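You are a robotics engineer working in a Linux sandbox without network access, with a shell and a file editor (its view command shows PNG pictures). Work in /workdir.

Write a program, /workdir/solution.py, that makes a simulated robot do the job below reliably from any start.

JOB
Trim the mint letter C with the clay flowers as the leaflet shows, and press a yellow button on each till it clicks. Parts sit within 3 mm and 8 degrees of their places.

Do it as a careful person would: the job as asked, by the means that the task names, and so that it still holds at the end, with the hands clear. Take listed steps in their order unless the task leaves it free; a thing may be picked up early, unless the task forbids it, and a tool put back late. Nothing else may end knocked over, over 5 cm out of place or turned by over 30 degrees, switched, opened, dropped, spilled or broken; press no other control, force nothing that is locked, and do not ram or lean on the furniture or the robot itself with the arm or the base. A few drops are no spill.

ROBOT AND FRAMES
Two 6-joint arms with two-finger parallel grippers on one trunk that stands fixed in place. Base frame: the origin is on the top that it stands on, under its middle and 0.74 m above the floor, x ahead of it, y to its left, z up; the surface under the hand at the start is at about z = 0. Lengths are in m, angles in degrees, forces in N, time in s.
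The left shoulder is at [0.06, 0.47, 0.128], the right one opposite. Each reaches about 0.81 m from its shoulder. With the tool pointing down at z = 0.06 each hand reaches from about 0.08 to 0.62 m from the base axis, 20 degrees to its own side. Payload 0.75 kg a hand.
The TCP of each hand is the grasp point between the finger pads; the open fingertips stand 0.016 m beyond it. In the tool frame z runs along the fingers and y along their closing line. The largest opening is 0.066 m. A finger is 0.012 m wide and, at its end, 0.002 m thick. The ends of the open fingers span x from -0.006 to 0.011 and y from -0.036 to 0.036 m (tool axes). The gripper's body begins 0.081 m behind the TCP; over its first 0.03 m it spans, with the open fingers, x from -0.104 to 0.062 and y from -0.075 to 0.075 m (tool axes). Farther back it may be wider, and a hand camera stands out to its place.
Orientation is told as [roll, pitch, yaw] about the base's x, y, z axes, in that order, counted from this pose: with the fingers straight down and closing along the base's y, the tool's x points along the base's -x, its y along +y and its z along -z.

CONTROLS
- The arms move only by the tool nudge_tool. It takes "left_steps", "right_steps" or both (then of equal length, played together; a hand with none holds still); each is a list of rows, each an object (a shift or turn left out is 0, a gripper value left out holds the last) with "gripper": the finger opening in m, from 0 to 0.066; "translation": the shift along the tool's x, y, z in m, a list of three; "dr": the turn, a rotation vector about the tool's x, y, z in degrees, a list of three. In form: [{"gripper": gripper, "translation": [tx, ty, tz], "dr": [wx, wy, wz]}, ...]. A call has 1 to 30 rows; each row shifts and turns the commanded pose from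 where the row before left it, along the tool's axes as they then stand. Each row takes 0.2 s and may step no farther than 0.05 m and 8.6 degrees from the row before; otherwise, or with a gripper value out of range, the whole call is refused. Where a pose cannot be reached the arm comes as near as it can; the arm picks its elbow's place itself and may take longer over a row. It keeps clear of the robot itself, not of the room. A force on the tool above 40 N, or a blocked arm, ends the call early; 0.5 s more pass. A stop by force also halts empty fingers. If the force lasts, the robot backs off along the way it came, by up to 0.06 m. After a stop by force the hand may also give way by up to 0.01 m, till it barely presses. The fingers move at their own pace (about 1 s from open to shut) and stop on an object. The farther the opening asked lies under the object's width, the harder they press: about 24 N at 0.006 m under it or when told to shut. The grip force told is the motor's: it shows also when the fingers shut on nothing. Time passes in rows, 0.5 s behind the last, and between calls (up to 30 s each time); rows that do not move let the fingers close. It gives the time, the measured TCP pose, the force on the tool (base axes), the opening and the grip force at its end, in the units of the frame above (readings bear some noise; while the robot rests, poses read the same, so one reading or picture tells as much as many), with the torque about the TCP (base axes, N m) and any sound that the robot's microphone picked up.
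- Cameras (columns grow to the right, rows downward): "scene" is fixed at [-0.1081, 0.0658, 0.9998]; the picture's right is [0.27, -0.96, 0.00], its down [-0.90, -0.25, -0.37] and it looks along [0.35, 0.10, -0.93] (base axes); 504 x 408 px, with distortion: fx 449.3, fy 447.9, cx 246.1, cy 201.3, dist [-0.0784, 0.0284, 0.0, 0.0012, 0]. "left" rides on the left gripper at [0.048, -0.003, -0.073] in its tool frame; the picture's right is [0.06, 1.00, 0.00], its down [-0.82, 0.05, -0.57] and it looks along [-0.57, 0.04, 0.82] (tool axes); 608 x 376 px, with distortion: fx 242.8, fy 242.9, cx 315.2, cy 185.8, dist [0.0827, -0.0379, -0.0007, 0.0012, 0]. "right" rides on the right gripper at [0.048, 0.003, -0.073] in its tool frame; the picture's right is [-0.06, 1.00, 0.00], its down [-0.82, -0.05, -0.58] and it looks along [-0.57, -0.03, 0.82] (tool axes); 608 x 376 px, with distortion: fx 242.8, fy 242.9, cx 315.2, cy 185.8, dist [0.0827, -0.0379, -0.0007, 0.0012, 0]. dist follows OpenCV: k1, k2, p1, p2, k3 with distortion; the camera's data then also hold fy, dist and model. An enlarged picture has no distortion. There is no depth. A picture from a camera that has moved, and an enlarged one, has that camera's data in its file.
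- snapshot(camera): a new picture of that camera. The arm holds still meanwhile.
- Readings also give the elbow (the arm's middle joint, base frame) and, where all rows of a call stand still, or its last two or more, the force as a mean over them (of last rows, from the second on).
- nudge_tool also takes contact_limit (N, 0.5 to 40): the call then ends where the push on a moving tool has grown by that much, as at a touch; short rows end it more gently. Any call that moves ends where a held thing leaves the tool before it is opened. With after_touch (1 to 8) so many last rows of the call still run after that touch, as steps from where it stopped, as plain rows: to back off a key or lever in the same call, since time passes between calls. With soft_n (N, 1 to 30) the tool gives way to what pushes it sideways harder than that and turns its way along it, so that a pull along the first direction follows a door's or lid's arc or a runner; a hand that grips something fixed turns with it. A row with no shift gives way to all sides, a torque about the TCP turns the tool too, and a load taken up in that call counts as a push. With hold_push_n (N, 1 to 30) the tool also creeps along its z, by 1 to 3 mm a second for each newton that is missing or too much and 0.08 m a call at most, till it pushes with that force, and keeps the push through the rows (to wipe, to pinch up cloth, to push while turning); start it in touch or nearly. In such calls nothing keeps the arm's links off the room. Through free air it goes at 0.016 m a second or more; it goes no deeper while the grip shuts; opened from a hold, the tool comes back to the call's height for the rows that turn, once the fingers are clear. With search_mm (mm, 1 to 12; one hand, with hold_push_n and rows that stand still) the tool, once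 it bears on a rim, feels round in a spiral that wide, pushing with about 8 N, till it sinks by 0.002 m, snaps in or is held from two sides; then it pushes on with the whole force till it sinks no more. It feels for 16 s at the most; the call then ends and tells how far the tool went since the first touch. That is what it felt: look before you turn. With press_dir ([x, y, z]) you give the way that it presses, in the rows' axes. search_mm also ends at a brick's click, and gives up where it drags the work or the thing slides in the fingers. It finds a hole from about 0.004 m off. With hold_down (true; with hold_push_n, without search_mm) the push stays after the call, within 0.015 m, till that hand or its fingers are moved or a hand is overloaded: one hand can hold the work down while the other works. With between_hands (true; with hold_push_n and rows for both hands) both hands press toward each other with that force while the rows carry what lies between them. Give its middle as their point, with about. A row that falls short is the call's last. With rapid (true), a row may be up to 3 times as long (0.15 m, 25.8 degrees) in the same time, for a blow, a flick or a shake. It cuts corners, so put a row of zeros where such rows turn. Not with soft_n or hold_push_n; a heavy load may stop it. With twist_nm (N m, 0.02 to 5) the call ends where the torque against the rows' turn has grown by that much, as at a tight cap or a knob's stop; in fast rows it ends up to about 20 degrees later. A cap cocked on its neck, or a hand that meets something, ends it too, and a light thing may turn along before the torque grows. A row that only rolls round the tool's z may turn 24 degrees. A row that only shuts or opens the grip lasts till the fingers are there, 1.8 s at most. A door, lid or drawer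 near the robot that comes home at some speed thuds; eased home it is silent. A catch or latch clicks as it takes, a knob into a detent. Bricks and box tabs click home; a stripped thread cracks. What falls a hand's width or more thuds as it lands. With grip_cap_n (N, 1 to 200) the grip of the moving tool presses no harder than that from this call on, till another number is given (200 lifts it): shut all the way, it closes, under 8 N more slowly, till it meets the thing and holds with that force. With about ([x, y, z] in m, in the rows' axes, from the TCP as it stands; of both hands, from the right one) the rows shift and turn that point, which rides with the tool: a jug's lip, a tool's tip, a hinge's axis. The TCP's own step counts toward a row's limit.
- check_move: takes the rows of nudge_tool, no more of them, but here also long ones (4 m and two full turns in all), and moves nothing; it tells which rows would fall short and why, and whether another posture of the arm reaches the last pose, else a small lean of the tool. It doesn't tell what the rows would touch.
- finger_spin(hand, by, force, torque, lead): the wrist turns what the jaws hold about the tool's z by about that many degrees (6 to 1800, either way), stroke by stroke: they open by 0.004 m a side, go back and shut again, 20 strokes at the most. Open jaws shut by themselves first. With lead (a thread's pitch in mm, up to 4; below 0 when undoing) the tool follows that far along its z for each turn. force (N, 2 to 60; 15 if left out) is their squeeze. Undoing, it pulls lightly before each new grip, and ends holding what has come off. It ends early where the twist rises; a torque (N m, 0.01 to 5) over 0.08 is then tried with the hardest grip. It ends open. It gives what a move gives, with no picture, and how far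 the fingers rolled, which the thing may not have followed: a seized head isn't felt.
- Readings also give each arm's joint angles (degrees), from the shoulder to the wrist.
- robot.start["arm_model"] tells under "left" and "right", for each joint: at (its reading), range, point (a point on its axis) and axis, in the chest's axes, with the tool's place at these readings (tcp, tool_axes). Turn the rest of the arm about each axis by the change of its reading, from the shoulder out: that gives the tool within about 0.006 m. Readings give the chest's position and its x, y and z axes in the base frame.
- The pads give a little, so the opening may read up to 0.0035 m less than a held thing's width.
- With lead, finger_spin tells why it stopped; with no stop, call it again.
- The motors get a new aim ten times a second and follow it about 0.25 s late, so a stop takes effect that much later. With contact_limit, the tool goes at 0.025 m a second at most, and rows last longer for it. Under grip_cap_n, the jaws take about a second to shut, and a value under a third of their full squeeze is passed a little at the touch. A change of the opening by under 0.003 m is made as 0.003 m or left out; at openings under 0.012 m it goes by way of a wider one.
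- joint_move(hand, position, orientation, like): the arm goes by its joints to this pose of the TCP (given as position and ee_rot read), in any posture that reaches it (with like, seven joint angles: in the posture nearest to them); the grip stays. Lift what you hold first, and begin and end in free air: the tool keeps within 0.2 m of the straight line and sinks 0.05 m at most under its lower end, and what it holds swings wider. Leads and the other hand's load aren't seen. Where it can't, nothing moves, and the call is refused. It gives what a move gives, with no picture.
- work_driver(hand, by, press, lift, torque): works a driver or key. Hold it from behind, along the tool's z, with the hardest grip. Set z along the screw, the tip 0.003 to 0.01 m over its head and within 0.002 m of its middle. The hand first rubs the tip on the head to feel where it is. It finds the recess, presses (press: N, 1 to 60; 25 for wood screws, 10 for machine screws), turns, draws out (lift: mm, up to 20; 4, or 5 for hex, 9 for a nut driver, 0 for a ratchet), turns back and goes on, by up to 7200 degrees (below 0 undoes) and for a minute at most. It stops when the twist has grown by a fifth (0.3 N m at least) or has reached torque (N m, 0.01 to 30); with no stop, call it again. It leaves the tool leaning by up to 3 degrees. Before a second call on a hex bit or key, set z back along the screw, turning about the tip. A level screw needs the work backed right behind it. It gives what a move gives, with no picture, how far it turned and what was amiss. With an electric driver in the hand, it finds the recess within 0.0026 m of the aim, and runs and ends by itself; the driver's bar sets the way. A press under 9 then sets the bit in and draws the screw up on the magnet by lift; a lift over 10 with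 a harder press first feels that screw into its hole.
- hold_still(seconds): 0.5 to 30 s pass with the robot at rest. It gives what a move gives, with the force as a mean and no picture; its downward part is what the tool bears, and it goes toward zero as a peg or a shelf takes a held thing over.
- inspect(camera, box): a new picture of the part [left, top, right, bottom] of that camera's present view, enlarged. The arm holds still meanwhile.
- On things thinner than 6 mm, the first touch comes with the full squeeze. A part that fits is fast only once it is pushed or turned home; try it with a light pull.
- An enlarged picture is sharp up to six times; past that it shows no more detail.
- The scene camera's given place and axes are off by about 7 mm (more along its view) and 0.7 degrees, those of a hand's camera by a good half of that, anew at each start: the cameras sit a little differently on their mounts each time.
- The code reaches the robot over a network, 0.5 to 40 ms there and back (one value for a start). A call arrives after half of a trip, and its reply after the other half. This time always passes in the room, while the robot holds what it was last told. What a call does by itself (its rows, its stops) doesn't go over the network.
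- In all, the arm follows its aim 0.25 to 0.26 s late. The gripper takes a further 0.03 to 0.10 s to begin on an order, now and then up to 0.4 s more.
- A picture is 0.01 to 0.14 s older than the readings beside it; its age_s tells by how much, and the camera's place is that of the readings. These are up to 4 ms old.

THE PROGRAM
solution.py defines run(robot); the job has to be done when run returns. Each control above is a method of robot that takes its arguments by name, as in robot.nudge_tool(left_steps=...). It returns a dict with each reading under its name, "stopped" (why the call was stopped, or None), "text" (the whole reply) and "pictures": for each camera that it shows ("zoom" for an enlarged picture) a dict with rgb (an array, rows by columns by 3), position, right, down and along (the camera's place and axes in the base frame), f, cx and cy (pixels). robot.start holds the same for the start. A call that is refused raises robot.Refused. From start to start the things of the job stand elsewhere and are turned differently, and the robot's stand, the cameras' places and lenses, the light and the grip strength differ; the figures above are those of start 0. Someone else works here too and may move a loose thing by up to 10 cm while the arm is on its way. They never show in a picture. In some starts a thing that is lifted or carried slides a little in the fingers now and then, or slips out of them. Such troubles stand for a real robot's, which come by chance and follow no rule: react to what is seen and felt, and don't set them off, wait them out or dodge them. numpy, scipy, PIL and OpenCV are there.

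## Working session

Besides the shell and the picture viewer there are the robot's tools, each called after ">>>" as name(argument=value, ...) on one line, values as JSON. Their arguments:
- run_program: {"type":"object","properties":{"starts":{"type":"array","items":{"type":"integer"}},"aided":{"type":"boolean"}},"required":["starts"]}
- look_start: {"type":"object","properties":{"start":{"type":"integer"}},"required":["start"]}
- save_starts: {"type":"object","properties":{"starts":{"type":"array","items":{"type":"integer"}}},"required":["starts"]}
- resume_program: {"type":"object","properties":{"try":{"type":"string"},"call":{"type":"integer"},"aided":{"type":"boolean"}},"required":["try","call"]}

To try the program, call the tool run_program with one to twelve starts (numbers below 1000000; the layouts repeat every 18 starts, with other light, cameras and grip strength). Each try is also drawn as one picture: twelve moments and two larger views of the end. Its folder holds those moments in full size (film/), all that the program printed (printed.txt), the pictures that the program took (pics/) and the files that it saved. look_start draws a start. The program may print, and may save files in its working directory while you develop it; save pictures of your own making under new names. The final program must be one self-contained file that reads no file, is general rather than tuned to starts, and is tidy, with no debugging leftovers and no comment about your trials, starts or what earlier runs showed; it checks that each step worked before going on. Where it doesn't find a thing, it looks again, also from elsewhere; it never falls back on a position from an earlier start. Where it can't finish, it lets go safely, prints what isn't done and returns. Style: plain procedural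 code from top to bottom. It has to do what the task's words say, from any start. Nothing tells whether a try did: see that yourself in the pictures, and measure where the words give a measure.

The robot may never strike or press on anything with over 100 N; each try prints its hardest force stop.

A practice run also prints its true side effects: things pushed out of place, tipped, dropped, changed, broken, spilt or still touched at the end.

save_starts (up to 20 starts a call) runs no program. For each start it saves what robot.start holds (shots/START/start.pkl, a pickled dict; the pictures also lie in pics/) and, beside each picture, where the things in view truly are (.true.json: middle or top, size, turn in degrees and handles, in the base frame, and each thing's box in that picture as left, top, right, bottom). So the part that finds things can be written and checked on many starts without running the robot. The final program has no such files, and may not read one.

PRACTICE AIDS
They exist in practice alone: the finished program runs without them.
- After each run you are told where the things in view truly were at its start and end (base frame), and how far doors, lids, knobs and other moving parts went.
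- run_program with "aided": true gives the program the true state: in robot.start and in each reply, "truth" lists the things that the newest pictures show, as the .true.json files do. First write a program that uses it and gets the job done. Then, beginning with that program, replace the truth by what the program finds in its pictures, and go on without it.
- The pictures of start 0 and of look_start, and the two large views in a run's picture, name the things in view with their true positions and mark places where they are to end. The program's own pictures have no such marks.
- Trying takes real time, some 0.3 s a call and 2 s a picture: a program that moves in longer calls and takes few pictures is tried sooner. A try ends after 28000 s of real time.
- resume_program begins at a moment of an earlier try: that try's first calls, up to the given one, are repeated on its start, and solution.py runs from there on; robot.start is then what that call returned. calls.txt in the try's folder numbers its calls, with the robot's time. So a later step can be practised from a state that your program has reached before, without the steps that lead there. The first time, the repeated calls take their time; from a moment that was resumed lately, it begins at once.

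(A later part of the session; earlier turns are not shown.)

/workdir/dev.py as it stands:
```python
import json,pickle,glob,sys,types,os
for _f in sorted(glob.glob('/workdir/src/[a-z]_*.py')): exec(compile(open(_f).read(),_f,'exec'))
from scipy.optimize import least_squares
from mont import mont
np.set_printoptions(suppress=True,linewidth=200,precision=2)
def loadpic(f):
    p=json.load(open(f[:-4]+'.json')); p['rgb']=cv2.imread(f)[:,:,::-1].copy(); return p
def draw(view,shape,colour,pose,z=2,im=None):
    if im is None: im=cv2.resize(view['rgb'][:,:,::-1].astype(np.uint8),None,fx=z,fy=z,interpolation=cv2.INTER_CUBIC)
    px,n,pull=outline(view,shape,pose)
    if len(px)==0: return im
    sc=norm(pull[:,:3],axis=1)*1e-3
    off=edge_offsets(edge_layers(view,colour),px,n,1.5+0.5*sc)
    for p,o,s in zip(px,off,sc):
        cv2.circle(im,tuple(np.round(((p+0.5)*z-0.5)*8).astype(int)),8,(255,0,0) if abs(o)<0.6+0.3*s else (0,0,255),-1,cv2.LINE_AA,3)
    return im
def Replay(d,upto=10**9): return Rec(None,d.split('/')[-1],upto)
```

```bash
cd /workdir && cat src/d_find.py
```

```text
# ---- Locating things ----

CELL = 0.002
MAP_ORIGIN = np.array([-0.11, -0.6])
MAP = np.dstack(np.meshgrid(MAP_ORIGIN[0] + CELL * np.arange(435), MAP_ORIGIN[1] + CELL * np.arange(600)))
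FAULT_DOUBT = np.radians([0.7, 1, 1, 2, 2.5, 3, 0.8, 0.8])
FAULT_DRIFT = np.radians([0.03, 0.04, 0.05, 0.12, 0.12, 0.15, 0, 0])
SMALL_CHANGE = np.r_[np.radians(np.ones(16)), 0.004, 0.004, np.radians(2)]
# Ways in which a part may lie: its tilt, how many headings to try, and the doubt of both in degrees.
BUTTON_LIES = [(0, 1, [3, 3]), (180, 1, [3, 3]), (90, 12, [20, 2]), (40, 8, [15, 15]), (130, 8, [15, 15])]
FLOWER_LIES = [(0, 1, [3, 3]), (20, 8, [12, 12]), (45, 8, [15, 15]), (75, 10, [15, 15])]


def new_job(robot):
    """The state holds each arm's faults and the letter's x, y and yaw; doubt is its covariance."""
    state = np.zeros(19)
    return {"robot": robot, "state": state, "doubt": np.diag(np.r_[FAULT_DOUBT, FAULT_DOUBT, 1, 1, 1] ** 2),
            "arms": {hand: new_arm(robot, hand, state[8 * k:8 * k + 8]) for k, hand in enumerate(HANDS)},
            "last joints": None, "letter seen": False, "leaflet": None, "working": None, "last place": None,
            "loose": [], "placed": set(), "tried": []}


def seeds_for(kind):
    """The nudges from which a part's fit begins: a flower's petals may stand at any angle."""
    return [np.radians([0, 0, 0, 0, 0, yaw]) for yaw in ((0,) if kind == "button" else (0, -10, 10))]


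def letter_of(state):
    return upright([*state[16:18], LETTER_HEIGHT], state[18])


def seat_of(letter, kind, peg):
    """The pose in which a part is to end on its peg."""
    return letter @ upright(PEGS[peg] + UP * (FLOWER_HEIGHT if kind == "button" else 0))


def loosen_letter(job, length, degrees):
    job["doubt"][16:, 16:] += np.diag([length, length, np.radians(degrees)]) ** 2


def loosen_arm(job, arm, share):
    first = 8 * HANDS.index(arm["hand"])
    job["doubt"][first:first + 8, first:first + 8] += np.diag(share * FAULT_DOUBT) ** 2


def look(arm, around=None, size=0.0):
    """A picture from the hand's camera, with the fingers masked; enlarged if a point in its frame is given."""
    if around is None:
        picture = arm["robot"].snapshot(camera=arm["hand"])["pictures"][arm["hand"]]
    else:
        lens = view_of(arm["robot"].start["pictures"][arm["hand"]])
        half = size / 2 * lens["focus"][0] / around[2]
        middle = np.clip(project(lens, around), half, np.array(lens["clear"].shape[::-1]) - half)
        box = np.r_[middle - half, middle + half].astype(int).tolist()
        picture = arm["robot"].inspect(camera=arm["hand"], box=box)["pictures"]["zoom"]
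    view = without_fingers(dict(view_of(picture), arm=arm, joints=arm["joints"], opening=arm["opening"]))
    if around is None and arm["held"]:
        return hiding(view, apply(arm["held"]["pose"], body_of(arm["held"]["kind"])))
    return view


def close_look(arm, place, size=0.07):
    """An enlarged picture of a part that lies about at this place."""
    return look(arm, apply(inv(hand_of(arm) @ arm["mount"]), place + 0.005 * UP), size)


def without_fingers(view):
    bodies = []
    for side in (1, -1):
        outer, tip, near, far, inner = finger_corners(view["opening"], side)
        outer, inner, aside = tip + 2.1 * (outer - tip), far + 4.7 * (inner - far), np.array([0, 0.12 * side, 0])
        bodies += [[tip, near, far, inner, outer], [outer, inner, inner + aside, outer + aside]]
    view = dict(view, clear=np.ones_like(view["clear"]))
    return hiding(view, *[apply(inv(view["arm"]["mount"]), body) for body in bodies])


def camera_of(view, state=None):
    """Where the camera truly stood."""
    arm = view["arm"]
    faults = arm["faults"] if state is None else state[8 * HANDS.index(arm["hand"]):][:8]
    return forward(arm, view["joints"], faults)[0] @ arm["mount"]


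def calibrate_mount(arm, views):
    """Finds how the camera sits on the hand from the fingertips, which stay dark in all the views."""
    view = dict(views[0], rgb=np.percentile([v["rgb"] for v in views], 70, axis=0).astype(np.float32),
                clear=np.ones_like(views[0]["clear"]))
    seeds = [np.array([x, 0, z, 0, 0, 0]) for x in (-0.004, 0.004) for z in (-0.005, 0.005)]
    guess = inv(view["camera"]) @ forward(arm, view["joints"])[0]
    found = fit(view, finger_shape(view["opening"]), "dark", guess, spread_of(0.005, 0.2), 0.006, seeds)
    if found["share"] > 0.8:
        arm["mount"], arm["calibrated"] = inv(found["pose"]), True


def observe(job, view, kind, colour, place_of, slack, reach, seeds=(np.zeros(6),), least=25):
    """Fits a thing expected at place_of(state) and corrects the state by it, as in a Kalman filter.

    Returns the thing's pose, or None if the picture doesn't show it there. A large correction needs a close match.
    """
    state, first = job["state"], 8 * HANDS.index(view["arm"]["hand"])
    guess = inv(camera_of(view)) @ place_of(state)
    slopes = np.zeros((6, len(state)))
    for k in [*range(first, first + 8), 16, 17, 18]:
        changed = state + 1e-4 * np.eye(len(state))[k]
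        slopes[:, k] = pose_error(inv(camera_of(view, changed) @ guess) @ place_of(changed), np.eye(4)) / 1e-4
    doubt = job["doubt"].copy()
    if view["joints"] is not job["last joints"]:
        doubt[first:first + 8, first:first + 8] += np.diag(FAULT_DRIFT ** 2)
    spread = slopes @ doubt @ slopes.T + slack
    found = fit(view, SHAPES[kind], colour, guess, spread, reach, seeds)
    dbg('fit', kind, round(found['share'], 2), found['count'], round(found["shift"] @ inv(spread) @ found["shift"], 1))
    gain = doubt @ slopes.T @ inv(spread)
    change, surprise = gain @ found["shift"], found["shift"] @ inv(spread) @ found["shift"]
    dbg(*(['REJECT', kind, round(found['share'], 2), found['count'], (abs(change) / SMALL_CHANGE).max(), (abs(change) / SMALL_CHANGE).argmax()] if 0.6 <= found['share'] < 0.85 and found['count'] >= least and surprise <= 40 and any(abs(change) > SMALL_CHANGE) else []))
    if found["share"] < (0.6 if all(abs(change) < SMALL_CHANGE) else 0.85) or found["count"] < least or surprise > 40:
        return None
    state += change
    job["doubt"], job["last joints"] = doubt - gain @ (spread - found["spread"]) @ gain.T, view["joints"]
    return camera_of(view) @ found["pose"]


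def overhead(view, height):
    """For each cell of the map, its pixel in the view and whether the view shows it."""
    points = apply(inv(camera_of(view)), np.dstack([MAP, np.full(MAP.shape[:2], height)]))
    pixels = project(view, points).astype(np.float32)
    return pixels, sample_mask(view["clear"], pixels) & (points[..., 2] > 0.02)


def best_match(image, template_at, yaws):
    """The score, place and yaw at which a template, a function of points in its own frame, suits the map best."""
    best = (-np.inf, None, None)
    for yaw in yaws:
        template = template_at(yaw).astype(np.float32)
        half = len(template) // 2
        padded = cv2.copyMakeBorder(image.astype(np.float32), half, half, half, half, cv2.BORDER_CONSTANT)
        _, score, _, cell = cv2.minMaxLoc(cv2.matchTemplate(padded, template, cv2.TM_CCORR))
        if score > best[0]:
            best = (score, MAP_ORIGIN + CELL * np.array(cell), yaw)
    return best


def template_points(size, yaw):
    line = CELL * np.arange(-int(size / 2 / CELL), int(size / 2 / CELL) + 1)
    return np.dstack(np.meshgrid(line, line)) @ turn(UP * yaw)[:2, :2]


def beside_letter(points):
    """How far points in the letter's frame lie outside its outline."""
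    return norm(points[..., None, :2] - SPINE[:, :2], axis=-1).min(-1) - STROKE


def without_placed(job, view, steps):
    letter = inv(camera_of(view)) @ letter_of(job["state"])
    return hiding(view, *[apply(seat_of(letter, kind, peg), body_of(kind)) for peg, kind, _ in steps])


def track_letter(job, view, least=15):
    """Corrects the state by the letter's outline and by the flowers on it. Returns whether the view shows either."""
    seen = [observe(job, without_placed(job, view, job["placed"]), "letter", "mint", letter_of,
                    spread_of(0.0001, 0.1), 0.008, least=least)]
    view = without_placed(job, view, job["placed"] & set(BUTTONS))
    for peg, kind, colour in sorted(job["placed"] & set(DESIGN)):
        seen.append(observe(job, view, kind, colour, lambda state: seat_of(letter_of(state), kind, peg),
                            spread_of([0.0005, 0.0005, 0.001], [3, 3, 4]), 0.003, least=45))
    return any(pose is not None for pose in seen)


def find_letter(job, view):
    """Searches a whole view for the letter, trusting neither its place nor the arm. Returns whether it is found."""
    pixels, seen = overhead(view, LETTER_HEIGHT)
    mint = sample_mask(shows(view, "mint"), pixels) & seen
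    table = sample_mask(shows(view, "white") | (view["colour"] < 0), pixels) & seen
    paper = table & (sample(view["rgb"][..., 1].copy(), pixels) > 170)
    if mint.sum() * CELL ** 2 < 0.003:
        return False

    def template_at(yaw):
        gap = beside_letter(template_points(0.24, yaw))
        return np.where(gap < 0, 1, np.where(gap < 0.012, -0.5, 0))

    _, place, yaw = best_match(mint * 1.0 - table - paper * 0.5, template_at, np.radians(np.arange(0, 360, 6)))
    kept = job["state"].copy(), job["doubt"].copy()
    job["state"][16:] = *place, yaw
    loosen_letter(job, 0.1, 30)
    loosen_arm(job, view["arm"], 1)
    found = track_letter(job, view, 70 - 4 * len(job["placed"] & set(DESIGN)))
    if not found:
        job["state"][:], job["doubt"] = kept
    job["letter seen"] |= found
    return found


def find_leaflet(job, views):
    """Finds the middle of the bright sheet's lower edge, with x pointing behind it."""
    total, count = 0, 1e-6
    for view in views:
        pixels, seen = overhead(view, 0.002)
        paper = shows(view, "white") & (view["rgb"][..., 1] > 1.5 * np.median(view["rgb"][..., 1][view["clear"] > 0]))
        total, count = total + np.where(sample_mask(paper, pixels), 1, -1) * seen, count + seen

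    def template_at(yaw):
        x, y = np.abs(template_points(0.5, yaw) - [0.012, 0]).transpose(2, 0, 1)
        sheet = (x < 0.012) & (y < LEAFLET_WIDTH / 2)
        before = (template_points(0.5, yaw)[..., 0] < 0.008) & (x < 0.036) & (y < LEAFLET_WIDTH / 2 + 0.03) & ~sheet
        return sheet / sheet.sum() - before / before.sum()

    score, place, yaw = best_match(total / count, template_at, np.radians(np.arange(-45, 46, 1.5)))
    if score > 0.7:
        job["leaflet"] = upright([*place, 0], yaw)


def leaflet_shadow(job, eye):
    """The part of the map that the leaflet hides from a point."""
    back = LEAFLET_HEIGHT * np.tan(LEAFLET_LEAN)
    corners = apply(job["leaflet"], [[x, side * (LEAFLET_WIDTH / 2 + 0.008), z] for side in (1, -1)
                                     for x, z in ((-0.004, 0), (back, LEAFLET_HEIGHT), (LEAFLET_DEPTH, 0))])
    shadow = eye[:2] + (corners - eye)[:, :2] * eye[2] / np.maximum(eye[2] - corners[:, 2:], 0.005)
    hull = cv2.convexHull(np.round((shadow - MAP_ORIGIN) / CELL).astype(np.int32))
    return cv2.fillConvexPoly(np.zeros(MAP.shape[:2], np.uint8), hull, 1) > 0


def is_loose(job, part):
    """Whether something seen lies within reach and is not one of the parts already put on."""
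    place, letter = part["place"], letter_of(job["state"])
    return (place[0] > -0.07 and min(norm((place - arm["shoulder"])[:2]) for arm in job["arms"].values()) < 0.68
            and not any(colour == part["colour"] and norm((apply(letter, PEGS[peg]) - place)[:2]) < 0.015
                        for peg, _, colour in job["placed"]))


def spot_parts(job, view):
    """The blobs in a view that may be loose flowers or buttons. Those of an odd shape are of no kind."""
    pixels, seen = overhead(view, 0.005)
    eye = camera_of(view)[:3, 3]
    seen &= ~leaflet_shadow(job, eye) & (norm(MAP - eye[:2], axis=2) < 2.2 * eye[2])
    if not seen.any():
        return []
    light = sample(view["rgb"][..., 2].copy(), pixels)
    ground = cv2.medianBlur(np.where(seen, light, np.median(light[seen])).astype(np.uint8), 51) * 1.0
    border = cv2.dilate((~seen).astype(np.uint8), np.ones((3, 3))) > 0
    letter, parts = letter_of(job["state"]), []
    for colour in ("white", "pink", "purple", "yellow"):
        mask = sample_mask(shows(view, colour), pixels) & seen
        if colour == "white":
            mask &= light > np.minimum(1.45 * ground, 0.5 * ground + 120) + 5
        mask = cv2.morphologyEx(mask.astype(np.uint8), cv2.MORPH_OPEN, np.ones((2, 2)), anchor=(0, 0))
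        for contour in cv2.findContours(mask, cv2.RETR_EXTERNAL, cv2.CHAIN_APPROX_NONE)[0]:
            if len(contour) < 14:
                continue
            hull = cv2.convexHull(contour)
            cell, axes, _ = cv2.minAreaRect(hull)
            width, length = CELL * (np.sort(axes) + 0.7)
            place, height = MAP_ORIGIN + CELL * np.array(cell), 0.0
            on_top = eye + (np.r_[place, 0.005] - eye) * (eye[2] - LETTER_HEIGHT - 0.005) / (eye[2] - 0.005)
            if beside_letter(apply(inv(letter), on_top)) < 0:
                place, height, width = on_top[:2], LETTER_HEIGHT, width * (eye[2] - on_top[2]) / (eye[2] - 0.005)
            kind = "button" if colour == "yellow" else "large" if width > 0.0415 else "small"
            filled = cv2.fillConvexPoly(np.zeros_like(mask), hull, 1) > 0
            misfit = abs(np.log(width / WIDTH[kind])) + 1 - mask[filled].mean()
            cut = border[contour[:, 0, 1], contour[:, 0, 0]].mean() > 0.05
            regular = misfit < 0.45 and length < (2.4 if kind == "button" else 1.5) * WIDTH[kind]
            if regular or (width > 0.3 * WIDTH[kind] and 0.75 < length / WIDTH[kind] < 2.4):
                parts.append({"kind": kind if regular else None, "colour": colour, "place": np.r_[place, height],
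                              "doubt": misfit + 0.3 * cut + norm(place - eye[:2]) / 2 + eye[2] / 2})
    return [part for part in parts if is_loose(job, part)]


def hole_agrees(view, pose):
    """Whether a button at this pose before the camera shows its hole as it should: 1 if so, -1 if not, else 0."""
    facing = pose[:3, 2] @ pose[:3, 3] / norm(pose[:3, 3])
    rings = np.stack([circle(radius, BUTTON_HEIGHT * (facing < 0), 24) for radius in (0.0018, 0.0047)])
    inner, outer = np.median(sample(view["rgb"][..., 0].copy(), project(view, apply(pose, rings))), 1)
    dark = inner < 0.85 * outer
    return 0 if abs(facing) < 0.3 else (1 if dark else -1) if facing > 0 else -int(dark)


def study_part(view, part):
    """The part with the pose in which its outline best suits an enlarged picture; None if it suits in none.

    Poses in which it rests by itself count for more.
    """
    kind, camera, options = part["kind"], camera_of(view), []
    for tilt, count, doubt in BUTTON_LIES if kind == "button" else FLOWER_LIES:
        for heading in np.arange(count) * 2 * np.pi / count:
            guess = (upright(part["place"] + UP * MIDDLE[kind], heading) @ frame(turn([0, np.radians(tilt), 0]))
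                     @ upright(-UP * MIDDLE[kind]))
            found = fit(view, SHAPES[kind], part["colour"], inv(camera) @ guess, spread_of(0.015, [*doubt, 15]), 0.005,
                        seeds_for(kind))
            pose = camera @ found["pose"]
            if found["share"] > 0.65 and found["count"] > 25 and -0.012 < pose[2, 3] < 0.07:
                hole = hole_agrees(view, found["pose"]) if kind == "button" else 0
                resting = 0.05 * (abs(wrap(tilt_of(pose), np.pi / 2)) < 0.12) + 0.03 * (tilt_of(pose) < 0.12)
                options.append((found["share"] + resting + 0.2 * hole, pose))
    dbg('study', kind, [(round(float(o[0]), 2), round(np.degrees(tilt_of(o[1]))), round(o[1][2, 3] * 1e3)) for o in sorted(options, key=lambda o: -o[0])[:3]])
    if not options:
        return None
    pose = max(options, key=lambda option: option[0])[1]
    ground = LETTER_HEIGHT * (pose[2, 3] > LETTER_HEIGHT / 2)
    if tilt_of(pose) < 0.12 and abs(pose[2, 3] - ground) < 0.005:
        place = np.r_[pose[:2, 3], ground]
        return dict(part, place=place, lie=upright(place, yaw_of(pose)), askew=False)
    return dict(part, place=apply(pose, UP * MIDDLE[kind]) - UP * MIDDLE[kind], lie=pose, askew=True)


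def parts_like(parts, kind, colour):
    return [part for part in parts if (part["kind"], part["colour"]) == (kind, colour)]


def note_parts(job, parts):
    """Adds spotted parts to those known; of two sightings of one part the surer one stays."""
    for part in (part for part in parts if part["kind"]):
        same = [known for known in job["loose"] if known["colour"] == part["colour"]
                and norm((known["place"] - part["place"])[:2]) < 0.015 + WIDTH[part["kind"]] / 2]
        if not same:
            job["loose"].append(part)
        elif part["doubt"] < same[0]["doubt"]:
            same[0].clear()
            same[0].update(part)


def look_closely(job, arm, place, kind, colour):
    """The parts that an enlarged picture shows at a place. One of this kind and colour counts if its outline fits."""
    view, parts = close_look(arm, place, 0.09), []
    for blob in spot_parts(job, view):
        if norm((blob["place"] - place)[:2]) < 0.025:
            part = study_part(view, dict(blob, kind=kind)) if blob["colour"] == colour else None
            if part or not parts_like([blob], kind, colour):
                parts.append(part or blob)
    return [part for part in parts if is_loose(job, part)]


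def look_round(job, arm, place, within, kind, colour):
    """Notes anew the loose parts in view. Returns those of this kind and colour that a closer look proves."""
    view = look(arm)
    if not track_letter(job, view):
        find_letter(job, view)
    camera = camera_of(view)

    def plainly_seen(part):
        rim = project(view, apply(inv(camera), part["place"] + circle(0.03, 0.005, 12)))
        return norm((part["place"] - camera[:3, 3])[:2]) < camera[2, 3] and sample_mask(view["clear"], rim[None]).all()

    job["loose"] = [part for part in job["loose"] if not plainly_seen(part)]
    checked = []
    for blob in spot_parts(job, view):
        distance = norm((blob["place"] - place)[:2])
        if (blob["kind"] and distance < within) or (blob["colour"] == colour != "yellow" and distance < 2.5 * within):
            checked += look_closely(job, arm, blob["place"], kind, colour)
        elif kind == "button" or not parts_like([blob], kind, colour):
            note_parts(job, [blob])
    note_parts(job, checked)
    dbg('round', [(p['kind'], p['colour'], np.round(p['place'] * 1e3).tolist(), p.get('askew')) for p in checked])
    return parts_like(checked, kind, colour)
```

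```bash
cd /workdir && cat final.sh build.sh && wc -l src/*.py && cat src/g_run.py
```

```text
#!/bin/bash
cd /workdir
cat src/[a-g]_*.py | grep -v -E '^\s*dbg\(' > solution.py
python3 -c "import ast;ast.parse(open('/workdir/solution.py').read())"; grep -n -E "dbg|ROBOT|open\(|truth" solution.py; wc solution.py
#!/bin/bash
# usage: [INJ=file] build.sh [run_dir call]
cd /workdir
if [ -n "$1" ]; then R="RESUME=('$1',$2)"; else R="RESUME=()"; fi
(cat src/*.py; echo "$R"; cat tail.py; [ -n "$INJ" ] && cat $INJ) > solution.py; python3 -m pyflakes solution.py 2>/dev/null | head; python3 -c "import ast;ast.parse(open('/workdir/solution.py').read())"
  172 src/a_geo.py
  130 src/b_see.py
  187 src/c_arm.py
  354 src/d_find.py
  291 src/e_plan.py
  219 src/f_act.py
  148 src/g_run.py
   47 src/z_log.py
 1548 total


# ---- The job ----

MOST_MISHAPS = 25


def order_of(part):
    """Of flowers the surest sighting comes first. Buttons go from left to right, after any lying on the letter."""
    return -part["place"][1] - 30 * part["place"][2] if part["kind"] == "button" else part["doubt"]


def forget(job, part):
    job["loose"] = [other for other in job["loose"] if not parts_like([other], part["kind"], part["colour"])
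                    or (part["kind"] == "button" and norm((other["place"] - part["place"])[:2]) > 0.012)]
    job["last place"] = part["place"]


def fetch(job, step):
    """Picks up a part for a step. One that lies askew, or that no arm can take all the way, is laid on a free spot."""
    peg, kind, colour = step
    if not parts_like(job["loose"], kind, colour) and not any(search_part(job, kind, colour) for _ in range(2)):
        raise LookupError(f"no {name_of(kind, colour)} was found")
    part = min(parts_like(job["loose"], kind, colour), key=order_of)
    forget(job, part)
    arm, lean, spot = plan_carry(job, part, seat_of(letter_of(job["state"]), kind, peg))
    dbg('PLAN', step, np.round(part['place'] * 1e3), arm['hand'], np.degrees(lean), None if spot is None else spot[:2, 3])
    job["tried"].append((arm["hand"], lean))
    part, grip = hover_over(job, arm, part, lean), grip_of(kind, lean)
    if part is None:
        return
    forget(job, part)
    if part["askew"]:
        job["tried"].pop()
        arm, lean, grip = plan_righting(job, part)
        dbg('RIGHT', round(np.degrees(tilt_of(part['lie']))), np.round(part['place'] * 1e3), arm['hand'], round(np.degrees(lean)))
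        job["tried"].append((arm["hand"], lean))
        spot = free_spot(job)
    pick_up(job, arm, part, grip)
    if spot is not None:
        set_down(job, arm, spot)
        job["tried"].pop()


def check_step(job, step):
    """Whether a part sits right, looked at from up to three sides."""
    peg, kind, _ = step
    seat = seat_of(letter_of(job["state"]), kind, peg)
    arm = nearest_arm(job, seat[:3, 3])
    for lean in np.radians([0, 16, -16]):
        grip = grip_of("button", lean)
        cost, pose = best_turn(job, arm, "button", raised(seat, 0.05), grip, True)
        if cost < 100:
            travel(job, arm, pose @ grip, OPEN)
            if sits_right(job, arm, step):
                return True
    confirm_letter(job, look(arm))
    return False


def put_on(job, arm, step):
    """Puts the held part on its peg and checks it. A flower that sits wrong counts as loose; a button is fast."""
    peg, kind, colour = step
    if kind == "button":
        press_button(job, arm, peg)
    else:
        thread_flower(job, arm, peg)
    job["placed"].add(step)
    if not (sits_right(job, arm, step) or check_step(job, step)):
        if kind != "button":
            job["placed"].remove(step)
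        raise RuntimeError(f"the {name_of(kind, colour)} doesn't sit right")


def recover(job):
    """Gets the working hand clear after a mishap, and looks for the letter or a dropped part if need be."""
    arm = job["working"]
    part = arm["held"]
    if part or arm["gripping"]:
        set_grip(arm, WIDTH[part["kind"]] - 0.008 if part else arm["opening"] + 0.006)
    if not arm["gripping"]:
        arm["held"] = None
    job["last place"] = hand_of(arm)[:3, 3]
    go(arm, raised(hand_of(arm), max(0.01, TRAVEL_HEIGHT + 0.01 - hand_of(arm)[2, 3])), pace=0.01)
    loosen_arm(job, arm, 0.15)
    loosen_letter(job, 0.002, 1)
    if not job["letter seen"]:
        search_letter(job, arm)
    if arm["held"]:
        part["mishaps"] += 1
        if part["mishaps"] > 1:
            set_down(job, arm, free_spot(job))
    elif part:
        search_part(job, part["kind"], part["colour"], views=6)


def do_steps(job):
    """Works through the steps in their order. The bare flowers are checked before the buttons, and after a mishap."""
    letter = letter_of(job["state"])
    steps = DESIGN + sorted(BUTTONS, key=lambda step: -apply(letter, PEGS[step[0]])[1])
    job["last place"] = letter[:3, 3]
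    mishaps, upset, checked = 0, False, False
    for _ in range(10 * len(steps)):
        step = next((step for step in steps if step not in job["placed"]), None)
        if step is None or mishaps > MOST_MISHAPS:
            return
        try:
            if upset:
                recover(job)
                upset = checked = False
            elif job["working"] and job["working"]["held"]:
                put_on(job, job["working"], step)
                job["tried"] = []
            elif step in BUTTONS and not checked:
                job["placed"] -= {flower for flower in DESIGN
                                  if BUTTONS[flower[0]] not in job["placed"] and not check_step(job, flower)}
                checked = job["placed"] >= set(DESIGN)
            else:
                fetch(job, step)
        except (RuntimeError, job["robot"].Refused) as mishap:
            print("Mishap:", mishap)
            dbg("MISHAP", mishap)
            mishaps, upset = mishaps + 1, job["working"] is not None


def withdraw(job):
    """Lays down what is still held and takes the hand clear."""
    for _ in range(3):
        try:
            if job["working"] and job["working"]["held"]:
                set_down(job, job["working"], free_spot(job))
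            if job["working"]:
                park(job, job["working"])
        except (RuntimeError, job["robot"].Refused) as mishap:
            print("Mishap:", mishap)


def run(robot):
    job = new_job(robot)
    try:
        survey(job)
        do_steps(job)
    except Exception as trouble:
        print("Stopped:", trouble)
    withdraw(job)
    for peg, kind, colour in DESIGN + BUTTONS:
        if (peg, kind, colour) not in job["placed"]:
            print(f"Not done: the {name_of(kind, colour)} on peg {peg + 1} from the letter's upper end.")
```

```bash
cd /workdir && cat y3.py && grep -n "track_letter" src/*.py && cat src/b_see.py
```

```text
# fresh find_letter on each survey view; compares with the run's final estimate
exec(open('/workdir/dev.py').read()); QUIET=True
import time
res=[]; t0=time.time()
for rec in pickle.load(open(sys.argv[1],'rb')):
    best=True
    vs=[]
    for n,h,j,op,p in rec['views']:
        v=view_of(with_rgb({'pictures':{'a':dict(p)}})['pictures']['a']); vs.append((n,h,j,op,v))
    for n,h,j,op,v in vs:
        state=np.zeros(19); arms={k:dict(a,faults=state[8*i:8*i+8]) for i,(k,a) in enumerate(rec['arms'].items())}
        job={'state':state,'doubt':np.diag(np.r_[FAULT_DOUBT,FAULT_DOUBT,1,1,1]**2),'arms':arms,'last joints':None,'letter seen':False,'placed':set()}
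        view=without_fingers(dict(v,arm=arms[h],joints=j,opening=op)); _LINES.clear()
        ok=find_letter(job,view)
        if not _LINES: continue
        w=[l for l in _LINES[-2:] if 'fit' in l][-1].split()[-3:]; true=inv(camera_of(view,rec['state']))@letter_of(rec['state'])
        e=pose_error(inv(camera_of(view))@letter_of(state),true)
        res.append((ok,float(w[0]),int(w[1]),float(w[2]),norm(e[:3])*1e3,np.degrees(norm(e[3:]))))
        if ok and (res[-1][4]>8 or res[-1][5]>3.5): print(rec['run'],n,h,np.round(res[-1][1:],2))
r=np.array(res,float); a=r[r[:,0]>0]
print(len(r),'found',len(a),'share hist',np.histogram(a[:,1],[0.6,0.7,0.8,0.85,0.9,0.95,1.01])[0],'missed with count>=40',((r[:,0]==0)&(r[:,2]>=40)).sum(),round(time.time()-t0),'s')
src/d_find.py:159:def track_letter(job, view, least=15):
src/d_find.py:188:    found = track_letter(job, view, 70 - 4 * len(job["placed"] & set(DESIGN)))
src/d_find.py:336:    if not track_letter(job, view):
src/e_plan.py:230:            seen |= (job["letter seen"] and track_letter(job, view)) or find_letter(job, view)
src/e_plan.py:255:        track_letter(job, view)
src/f_act.py:121:    if not track_letter(job, view):
src/f_act.py:210:    if not track_letter(job, look(arm)):


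# ---- Pictures ----

# For each colour: log(red / green) and log(blue / green), and the mix of channels that sets it off best.
COLOURS = {"white": ((0.05, -0.03), (1, -1, 1)), "mint": ((-0.30, -0.20), (0, 1, 0)),
           "pink": ((0.40, 0.12), (2, -2, 0)), "purple": ((0.28, 0.44), (0, -1.5, 1.5)),
           "yellow": ((0.15, -0.85), (0.5, 0.5, -1))}


def view_of(picture):
    rgb = picture["rgb"].astype(np.float32)
    glare = rgb.max(2) > 248
    tint = np.log((rgb[..., [0, 2]] + 4) / (rgb[..., [1]] + 4)) * np.where(glare, 1.8, 1)[..., None]
    nearest = np.argmin([((tint - own) ** 2).sum(2) for own, _ in COLOURS.values()], 0)
    return {"rgb": rgb, "colour": np.where(rgb.max(2) > 45, nearest, -1), "glare": glare,
            "clear": np.ones(rgb.shape[:2], np.uint8),
            "focus": np.array([picture["f"], picture.get("fy", picture["f"])]),
            "centre": np.array([picture["cx"], picture["cy"]]), "dist": picture.get("dist", [0] * 5),
            "camera": frame(squared_up([picture["right"], picture["down"], picture["along"]]), picture["position"])}


def shows(view, *colours):
    return np.isin(view["colour"], [list(COLOURS).index(colour) for colour in colours])


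def project(view, points):
    """The pixels of points given in the camera's frame."""
    flat = points[..., :2] / np.maximum(points[..., 2:], 1e-3)
    square = np.minimum((flat ** 2).sum(-1, keepdims=True), 2.5)
    k1, k2, p1, p2, k3 = view["dist"]
    flat = flat * (1 + square * (k1 + square * (k2 + square * k3)) + 2 * (np.clip(flat, -2, 2) @ [p2, p1])[..., None])
    return np.clip((flat + square * [p2, p1]) * view["focus"] + view["centre"], -9e3, 9e3)


def sample(image, pixels):
    return cv2.remap(image, pixels.astype(np.float32), None, cv2.INTER_LINEAR)


def sample_mask(mask, pixels):
    return cv2.remap(mask.astype(np.uint8), pixels.astype(np.float32), None, cv2.INTER_NEAREST) > 0


def hiding(view, *bodies):
    """The view without what lies behind these convex bodies, given as points in the camera's frame."""
    clear = view["clear"].copy()
    for points in bodies:
        hull = cv2.convexHull(np.round(project(view, points)).astype(np.int32))
        cv2.fillConvexPoly(clear, hull, 0)
        cv2.polylines(clear, [hull], True, 0, 4)
    return dict(view, clear=clear)


def outline(view, shape, pose):
    """A shape's visible edge points: their pixels, their outward normals and how far a nudge moves them outward."""
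    tangents = shape["tangents"]
    bulge = np.cross(tangents, inv(pose)[:3, 3] - shape["points"])
    points = shape["points"] + bulge * (shape["rounding"] / norm(bulge, axis=1))[:, None]
    points += shape["bevel"] * ((shape["bevel"] * bulge).sum(1) > 0)[:, None]
    if shape["convex"]:
        hull = cv2.convexHull(project(view, apply(pose, points)).astype(np.float32), returnPoints=False)[:, 0]
        ring = resampled(points[np.r_[hull, hull[0]]], 4 * 56 + 1)
        points, tangents = ring[2::4], ring[1::4] - ring[3::4]
    pixels = project(view, apply(pose, points))
    slopes = np.stack([project(view, apply(pose, points + 1e-5 * axis)) - pixels for axis in np.eye(3)], 2) / 1e-5
    normals = np.einsum("nij,nj->ni", slopes, tangents) @ [[0, 1], [-1, 0]]
    normals /= norm(normals, axis=1)[:, None] + 1e-12
    pull = np.einsum("ni,nij->nj", normals, slopes)
    clear = sample_mask(view["clear"], np.stack([pixels - 3 * normals, pixels + 3 * normals])).all(0)
    return pixels[clear], normals[clear], np.hstack([pull, np.cross(points, pull)])[clear]


def edge_layers(view, colour):
    """The image whose fall marks an edge of this colour, and the pixels that may lie inside and outside it."""
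    clear = view["clear"] > 0
    if colour == "dark":
        return -3 * view["rgb"].max(2), view["rgb"].max(2) < 90, clear
    inside, outside = shows(view, colour), clear
    if colour == "mint":
        outside = shows(view, "mint", "white") | (view["colour"] < 0)
    elif colour == "yellow":
        deep_yellow = cv2.blur(view["rgb"] @ np.float32([0, 0.42, -1]), (3, 3)) > 2.3
        outside = cv2.erode(deep_yellow.astype(np.uint8), np.ones((5, 5))) == 0
    else:
        inside |= view["glare"]
    return view["rgb"] @ np.float32(COLOURS[colour][1]), inside & clear, outside & clear


def edge_offsets(layers, pixels, normals, reach):
    """How far along each normal the picture's edge lies, within reach; NaN where there is none."""
    steps = np.arange(-reach.max() - 4, reach.max() + 4, 0.5)
    lines = pixels[:, None] + steps[:, None] * normals[:, None]
    contrast, inside, outside = layers
    fall = -gaussian_filter1d(sample(contrast, lines), 1.8, axis=1, order=1)
    fits = np.roll(sample_mask(inside, lines), 4, 1) & np.roll(sample_mask(outside, lines), -4, 1)
    peak = fits & (fall > 2) & (fall >= np.roll(fall, 1, 1)) & (fall > np.roll(fall, -1, 1))
    score = np.where(peak & (np.abs(steps) <= reach[:, None]), fall / (1 + (steps / reach[:, None]) ** 2), 0)
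    best, row = np.clip(score.argmax(1), 1, len(steps) - 2), np.arange(len(pixels))
    before, at, after = (fall[row, best + k] for k in (-1, 0, 1))
    offsets = steps[best] + 0.25 * (before - after) / np.minimum(before - 2 * at + after, -1e-6)
    return np.where(score.max(1) > 0, offsets, np.nan)


def fit(view, shape, colour, guess, spread, reach, seeds=(np.zeros(6),)):
    """Fits a shape's pose in the camera's frame to the edges within reach, from each of the nudges in seeds.

    The guess has the covariance spread. The result tells what share of the visible outline agrees.
    """
    layers, results = edge_layers(view, colour), []
    for shift in seeds:
        left, agreeing = spread, np.zeros(1, bool)
        for distance in reach * 0.65 ** np.arange(9):
            pixels, normals, pull = outline(view, shape, guess @ nudge(shift))
            if len(pixels) < 12:
                agreeing = np.zeros(1, bool)
                break
            pull[:, :3] = pull[:, :3] @ turn(shift[3:]).T
            per_mm = norm(pull[:, :3], axis=1) / 1000
            span = np.clip(distance * 1000 * per_mm, 1.5 + 0.5 * per_mm, 60)
            offsets = edge_offsets(layers, pixels, normals, span)
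            agreeing, found = np.abs(offsets) < 0.6 + 0.3 * per_mm, np.isfinite(offsets)
            wanted = np.nan_to_num(offsets) + pull @ shift
            for _ in range(4):
                weight = found / (1 + ((wanted - pull @ shift) / (0.3 * span)) ** 2)
                weight *= min(1, 30 / max(found.sum(), 1)) / (0.2 ** 2 + (0.06 * per_mm) ** 2)
                left = inv(inv(spread) + pull.T @ (pull * weight[:, None]))
                shift = left @ (pull.T @ (weight * wanted))
        results.append({"pose": guess @ nudge(shift), "shift": shift, "spread": left,
                        "count": agreeing.sum(), "share": agreeing.mean()})
    return max(results, key=lambda result: result["share"] * result["count"])
```

```bash
cd /workdir && cat src/a_geo.py src/c_arm.py
```

```text
"""Trims the mint letter C with the clay flowers as the leaflet shows and presses a button onto each.

Things are located by fitting their outlines to the hand cameras' pictures. Every fit also corrects a model of
the arms' joint errors, and the last millimetres of each move are steered by sight. Lengths are in m and angles
in radians. A hand's pose is that of the point between its fingertips.
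"""
from itertools import islice

import cv2
import numpy as np
from scipy.ndimage import gaussian_filter1d
from scipy.spatial.transform import Rotation

# The leaflet's design, in the order of its steps: peg (counted from the C's upper end), size and colour.
# Every flower has a petal pointing the way that the C opens.
DESIGN = [(4, "large", "pink"), (2, "large", "purple"), (0, "large", "white"),
          (5, "small", "purple"), (3, "small", "white"), (1, "small", "pink")]
BUTTONS = [(peg, "button", "yellow") for peg in range(6)]

WIDTH = {"large": 0.049, "small": 0.034, "button": 0.016}
FLOWER_HEIGHT, BUTTON_HEIGHT = 0.009, 0.0132
MIDDLE = {"large": FLOWER_HEIGHT / 2, "small": FLOWER_HEIGHT / 2, "button": BUTTON_HEIGHT / 2}
BUTTON_PROFILE = [(0.008, 0), (0.008, 0.0092), (0.00655, 0.0118), (0.0035, BUTTON_HEIGHT)]
LETTER_HEIGHT, LETTER_BEVEL = 0.032, 0.0012
PEG_HEIGHT = 0.016
STROKE = 0.026
LEAFLET_WIDTH, LEAFLET_DEPTH, LEAFLET_HEIGHT, LEAFLET_LEAN = 0.42, 0.193, 0.265, np.radians(27)

HANDS = ("left", "right")
OPEN = 0.066
TRAVEL_HEIGHT = 0.07
UP = np.array([0.0, 0.0, 1.0])
POINTING_DOWN = np.diag([-1.0, 1.0, -1.0])
inv = np.linalg.inv
norm = np.linalg.norm


# ---- Geometry ----

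def turn(vector):
    return cv2.Rodrigues(np.asarray(vector, float))[0]


def turn_of(matrix):
    return Rotation.from_matrix(matrix).as_rotvec()


def frame(rotation=None, origin=(0, 0, 0)):
    pose = np.eye(4)
    pose[:3, :3] = np.eye(3) if rotation is None else rotation
    pose[:3, 3] = origin
    return pose


def upright(origin, yaw=0.0):
    return frame(turn(UP * yaw), origin)


def yaw_of(pose):
    return np.arctan2(pose[1, 0], pose[0, 0])


def tilt_of(pose):
    return np.arccos(np.clip(pose[2, 2], -1, 1))


def raised(pose, by):
    return frame(None, UP * by) @ pose


def nudge(shift):
    """The change of pose given by three lengths and a rotation vector."""
    return frame(turn(shift[3:]), shift[:3])


def spread_of(lengths, degrees):
    """The covariance of such a change."""
    return np.diag(np.r_[np.broadcast_to(lengths, 3), np.radians(np.broadcast_to(degrees, 3))] ** 2)


def apply(pose, points):
    return np.asarray(points) @ pose[:3, :3].T + pose[:3, 3]


def squared_up(axes):
    u, _, v = np.linalg.svd(np.array(axes, float).T)
    return u @ v


def wrap(angle, period=2 * np.pi):
    return (angle + period / 2) % period - period / 2


def pose_error(goal, pose):
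    return np.r_[goal[:3, 3] - pose[:3, 3], turn_of(goal[:3, :3] @ pose[:3, :3].T)]


# ---- Shapes: edge curves that run anticlockwise round a thing ----

def arc(radius, height, angles):
    return np.c_[radius * np.cos(angles), radius * np.sin(angles), np.full(len(angles), height)]


def circle(radius, height, count):
    return arc(radius, height, np.arange(count) * 2 * np.pi / count)


def resampled(line, count):
    """Evenly spaced points along a line."""
    length = np.r_[0, np.cumsum(norm(np.diff(line, axis=0), axis=1))]
    return np.array([np.interp(np.linspace(0, length[-1], count), length, column) for column in line.T]).T


def shape_of(curves, rounding=0.0, bevel=0.0, convex=False):
    """With rounding, a curve is the middle line of a round edge of that radius; with bevel, a bevel's lower crease."""
    tangents = np.vstack([np.gradient(curve, axis=0) for curve in curves])
    tangents /= norm(tangents, axis=1)[:, None]
    return {"points": np.vstack(curves), "tangents": tangents, "convex": convex,
            "bevel": bevel * (UP - np.cross(tangents, UP)),
            "rounding": np.repeat(np.broadcast_to(rounding, len(curves)), [len(curve) for curve in curves])}


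def letter_spine(count):
    """Evenly spaced points on the middle line of the C's top face. It opens toward +x."""
    return resampled(arc(1, 0, np.radians(np.linspace(48, 312, 2000))) * [0.054, 0.072, 0] + [0.0089, 0, 0], count)


def letter_shape():
    spine = letter_spine(90)
    outward = (spine - [0.0089, 0, 0]) / np.array([0.054, 0.072, 1]) ** 2
    outward /= norm(outward, axis=1)[:, None]
    ends = []
    for centre, side in ((spine[-1], outward[-1]), (spine[0], -outward[0])):
        angles = np.arctan2(side[1], side[0]) + np.linspace(0.15, np.pi - 0.15, 26)
        sixteen_sided = STROKE * np.cos(np.pi / 16) / np.cos(wrap(angles - np.pi / 16, np.pi / 8))
        ends.append(centre + arc(sixteen_sided, 0, angles))
    curves = [spine + STROKE * outward, ends[0], (spine - STROKE * outward)[::-2], ends[1]]
    return shape_of([curve - LETTER_BEVEL * UP for curve in curves], bevel=LETTER_BEVEL)


def flower_shape(radius, tip_radius):
    rounding = 0.0038
    tip = arc(tip_radius - rounding, FLOWER_HEIGHT / 2, np.radians(np.linspace(-54, 54, 7)))
    petals = [(tip + [radius - tip_radius, 0, 0]) @ turn(UP * k * np.pi / 6).T for k in range(12)]
    return shape_of(petals + [circle(0.0034, FLOWER_HEIGHT, 12)[::-1]], [rounding] * 12 + [0])


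def body_of(kind):
    """Points that span a part."""
    heights = (0, BUTTON_HEIGHT - 0.002) if kind == "button" else (0.003, 0.006)
    return np.vstack([circle(WIDTH[kind] / 2 + 0.0005, height, 16) for height in heights])


def finger_corners(opening, side):
    """The line round a fingertip as its camera sees it: down the outer edge, along the end, up the inner edge."""
    corners = np.array([[0.0096, 0.0133, -0.025], [0.0051, 0.0011, 0], [0.0051, -0.0001, 0],
                        [-0.0051, -0.0001, 0.0002], [-0.0107, 0.0014, -0.015]])
    return (corners + [0, opening / 2, 0]) * [1, side, 1]


def finger_shape(opening):
    curves = []
    for side in (1, -1):
        corners = finger_corners(opening, side)
        curves += [np.linspace(corners[k], corners[k + 1], 12)[1:-1][::side] for k in (0, 2, 3)]
    return shape_of(curves)


SPINE = letter_spine(41)
PEGS = letter_spine(6)
SHAPES = {"letter": letter_shape(), "large": flower_shape(0.0251, 0.0051), "small": flower_shape(0.0176, 0.004),
          "button": shape_of([circle(radius, height, 48) for radius, height in BUTTON_PROFILE], convex=True)}


# ---- Arms ----

JOINTS = [0, 1, 3, 4, 5, 6]
FINGERTIPS = frame(None, (0.004, 0, 0.014))
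STIFFNESS = np.array([np.inf, 300, 400, np.inf, np.inf, np.inf])


def new_arm(robot, hand, faults):
    """faults holds the estimated errors of the six joint readings and the sag of shoulder and elbow."""
    start = robot.start
    model = start["arm_model"][hand]
    chest = frame(squared_up(start["chest axes"]), start["chest position"])
    axes = np.array(model["axis"])[JOINTS] @ chest[:3, :3].T
    arm = {"robot": robot, "hand": hand, "faults": faults, "zero": np.radians(model["at"])[JOINTS],
           "axes": axes / norm(axes, axis=1)[:, None], "points": apply(chest, np.array(model["point"])[JOINTS]),
           "tool": chest @ frame(squared_up(model["tool_axes"]), model["tcp"]) @ FINGERTIPS,
           "lag": np.zeros((2, 6)), "aim": None, "held": None, "clicked": False, "calibrated": False}
    arm["shoulder"] = arm["points"][1]
    take_readings(arm, start)
    arm["mount"] = inv(arm["read pose"]) @ view_of(start["pictures"][hand])["camera"]
    return arm


def forward(arm, joints, faults=None):
    """The hand's pose and Jacobian at these joint readings: as it is read or, with faults, as it truly is."""
    angles = joints - arm["zero"]
    if faults is not None:
        angles = angles + faults[:6]
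        angles[1:3] += faults[6:] * np.sin([joints[1] + 0.2, joints[1] + joints[2]])
    pose, axes, points = np.eye(4), [], []
    for axis, point, angle in zip(arm["axes"], arm["points"], angles):
        axes.append(pose[:3, :3] @ axis)
        points.append(apply(pose, point))
        rotation = turn(axis * angle)
        pose = pose @ frame(rotation, point - rotation @ point)
    pose = pose @ arm["tool"]
    return pose, np.hstack([np.cross(axes, pose[:3, 3] - points), axes]).T


def inverse(arm, goal, joints, faults=None):
    for _ in range(30):
        pose, jacobian = forward(arm, joints, faults)
        error = pose_error(goal, pose)
        if norm(error) < 2e-5:
            break
        step = np.linalg.solve(jacobian.T @ jacobian + 1e-6 * np.eye(6), jacobian.T @ error)
        joints = joints + step / max(1, np.abs(step).max() / 0.3)
    return joints


def hand_of(arm):
    return forward(arm, arm["joints"], arm["faults"])[0]


def take_readings(arm, reply):
    hand = arm["hand"]
    rotation = Rotation.from_euler("xyz", reply[hand + "_ee_rot"], degrees=True).as_matrix()
    arm["read pose"] = frame(rotation @ POINTING_DOWN, reply[hand + "_position"]) @ FINGERTIPS
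    arm["joints"] = inverse(arm, arm["read pose"], np.radians(reply[hand + "_joint angles"])[JOINTS])
    arm["opening"], arm["gripping"] = reply[hand + "_gripper_width"], reply[hand + "_grip_force"] > 6
    arm["clicked"] |= any(sound in (reply.get("heard") or "") for sound in ("snap", "click"))


def command(arm, rows):
    reply = arm["robot"].nudge_tool(**{arm["hand"] + "_steps": rows})
    take_readings(arm, reply)
    if reply["stopped"]:
        arm["aim"] = arm["read pose"] if "now the measured" in reply["stopped"] else None
        raise RuntimeError(f"the {arm['hand']} arm was stopped: {reply['stopped']}")


def reset_aim(arm):
    """Commands the pose that the arm has, so that the commanded pose is known."""
    arm["aim"] = forward(arm, arm["joints"] + usual_lag(arm, arm["joints"]).mean(0))[0]
    tool = arm["aim"] @ inv(FINGERTIPS)
    orientation = Rotation.from_matrix(tool[:3, :3] @ POINTING_DOWN).as_euler("xyz", degrees=True)
    take_readings(arm, arm["robot"].joint_move(hand=arm["hand"], position=tool[:3, 3].tolist(),
                                               orientation=orientation.tolist(),
                                               like=np.insert(np.degrees(arm["joints"]), 2, 0).tolist()))


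def usual_lag(arm, joints):
    """How far each joint's aim has to lead it, for falling and for rising angles."""
    reach = norm((forward(arm, joints)[0][:3, 3] - arm["shoulder"])[:2])
    return np.radians([[-0.1, -0.6 - 3.5 * reach, -0.6, -0.1, -0.2, -0.15],
                       [0.13, 0.15 - 0.9 * reach, -0.05, 0.07, 0.2, 0.2]])


def send(arm, aims, grip=None):
    """Takes the commanded pose through these poses."""
    rows = []
    for aim in aims:
        step = FINGERTIPS @ inv(arm["aim"]) @ aim @ inv(FINGERTIPS)
        parts = int(max(norm(step[:3, 3]) / 0.048, norm(turn_of(step[:3, :3])) / 0.148)) + 1
        part = turn_of(step[:3, :3]) / parts
        rows += [{"translation": (turn(-k * part) @ step[:3, 3] / parts).tolist(), "dr": np.degrees(part).tolist()}
                 for k in range(parts)]
        arm["aim"] = aim
    if grip is not None and not arm["held"]:
        rows[0]["gripper"] = float(min(grip, OPEN))
    for first in range(0, len(rows), 30):
        command(arm, rows[first:first + 30])


def follow(arm, path, grip=None, free=True):
    """Takes the joints through these readings, each led by its lag in the way that it turns.

    A joint at rest is aimed at the middle of its dead band, where it doesn't creep. Free moves teach the lag.
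    """
    if arm["aim"] is None:
        reset_aim(arm)
    aims, last = [], arm["joints"]
    way, moved = np.zeros(6, int), np.zeros(6, bool)
    for joints in path:
        turning = np.abs(joints - last) > np.radians(0.02)
        way, last = np.where(turning, joints > last, way), np.where(turning, joints, last)
        moved |= turning
        lag = usual_lag(arm, joints) + arm["lag"]
        aims.append(forward(arm, joints + np.where(moved, lag[way, range(6)], lag.mean(0)))[0])
    send(arm, aims + aims[-1:] * 2 * int(moved.any()) + [forward(arm, path[-1] + lag.mean(0))[0]], grip)
    short = np.where(moved & free, path[-1] - arm["joints"], 0).clip(-0.01, 0.01)
    arm["lag"][way, range(6)] += 0.7 * short
    arm["lag"][1 - way, range(6)] += 0.2 * short
    if free and np.abs(path[-1] - arm["joints"]).max() > 0.05:
        arm["aim"] = None
    dbg('short', arm['hand'], len(path), np.degrees(path[-1] - arm["joints"]), np.round(ROBOT.last[arm['hand'] + '_force']), ROBOT.last.get('heard', ''))


def posture_of(arm, pose):
    """A hand pose as bearing and distance from the shoulder, height, wrist roll and two leans."""
    offset = pose[:2, 3] - arm["shoulder"][:2]
    bearing = np.arctan2(offset[1], offset[0])
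    yaw, pitch, roll = Rotation.from_matrix(pose[:3, :3] @ POINTING_DOWN).as_euler("ZYX")
    return np.array([bearing, norm(offset), pose[2, 3], wrap(yaw - bearing), pitch, roll])


def pose_of(arm, posture):
    bearing, distance, height, twist, pitch, roll = posture
    rotation = Rotation.from_euler("ZYX", [bearing + twist, pitch, roll]).as_matrix() @ POINTING_DOWN
    return frame(rotation, arc(distance, height, [bearing])[0] + arm["shoulder"] * [1, 1, 0])


def go(arm, goal, grip=None, pace=0.035):
    """Moves the hand to a pose, easing in and out, at most pace a row."""
    start = posture_of(arm, hand_of(arm))
    change = posture_of(arm, goal) - start
    size = max(norm(change[:3] * [start[1], 1, 1]) / pace, norm([change[0] + change[3], *change[4:]]) / 0.13,
               abs(change[3]) / 0.15, 1e-3)
    count = int(np.ceil(size + 2 * min(1, size ** 0.5)))
    ramp = np.minimum(np.minimum(np.arange(count) + 1, 0.5 * (count - np.arange(count)) ** 1.5), 2.5)
    path = [arm["joints"]]
    for share in np.cumsum(ramp) / ramp.sum():
        path.append(inverse(arm, pose_of(arm, start + share * change), path[-1], arm["faults"]))
    follow(arm, path[1:], grip)


def swing_of(arm):
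    """How the fingertips move for each unit that they rise when the shoulder alone turns."""
    way = forward(arm, arm["joints"], arm["faults"])[1][:3, 1]
    return way / way[2]


def steer(arm, shift, slack=0.0005, free=True):
    """Shifts the fingertips a little. The wrist turns only in jerks and is left alone, like a joint with little to do.

    The height may be off by slack.
    """
    jacobian = forward(arm, arm["joints"], arm["faults"])[1][:3]
    change = np.r_[np.linalg.solve(jacobian[:, :3], shift), 0, 0, 0]
    change[np.abs(change) * norm(jacobian[:2], axis=0) < [0.0003, np.inf, 0.0005, 0, 0, 0]] = 0
    rise = shift[2] - jacobian[2] @ change
    change[1] = rise / jacobian[2, 1] if abs(rise) > slack else 0
    dbg('steer', shift * 1e3, np.degrees(change[:3]))
    shares = np.linspace(0, 1, 3 + int(abs(shift[2]) / 0.004))[1:]
    follow(arm, [arm["joints"] + share * change for share in shares], free=free)


def push_down(arm, force):
    """Winds shoulder and elbow up so that the fingertips push down about this much harder."""
    change = -force * forward(arm, arm["joints"])[1][2] / STIFFNESS
    follow(arm, [arm["joints"] + share * change for share in (0.4, 0.7, 1, 1)], free=False)


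def set_grip(arm, opening):
    command(arm, [{"gripper": float(min(opening, OPEN))}])
```

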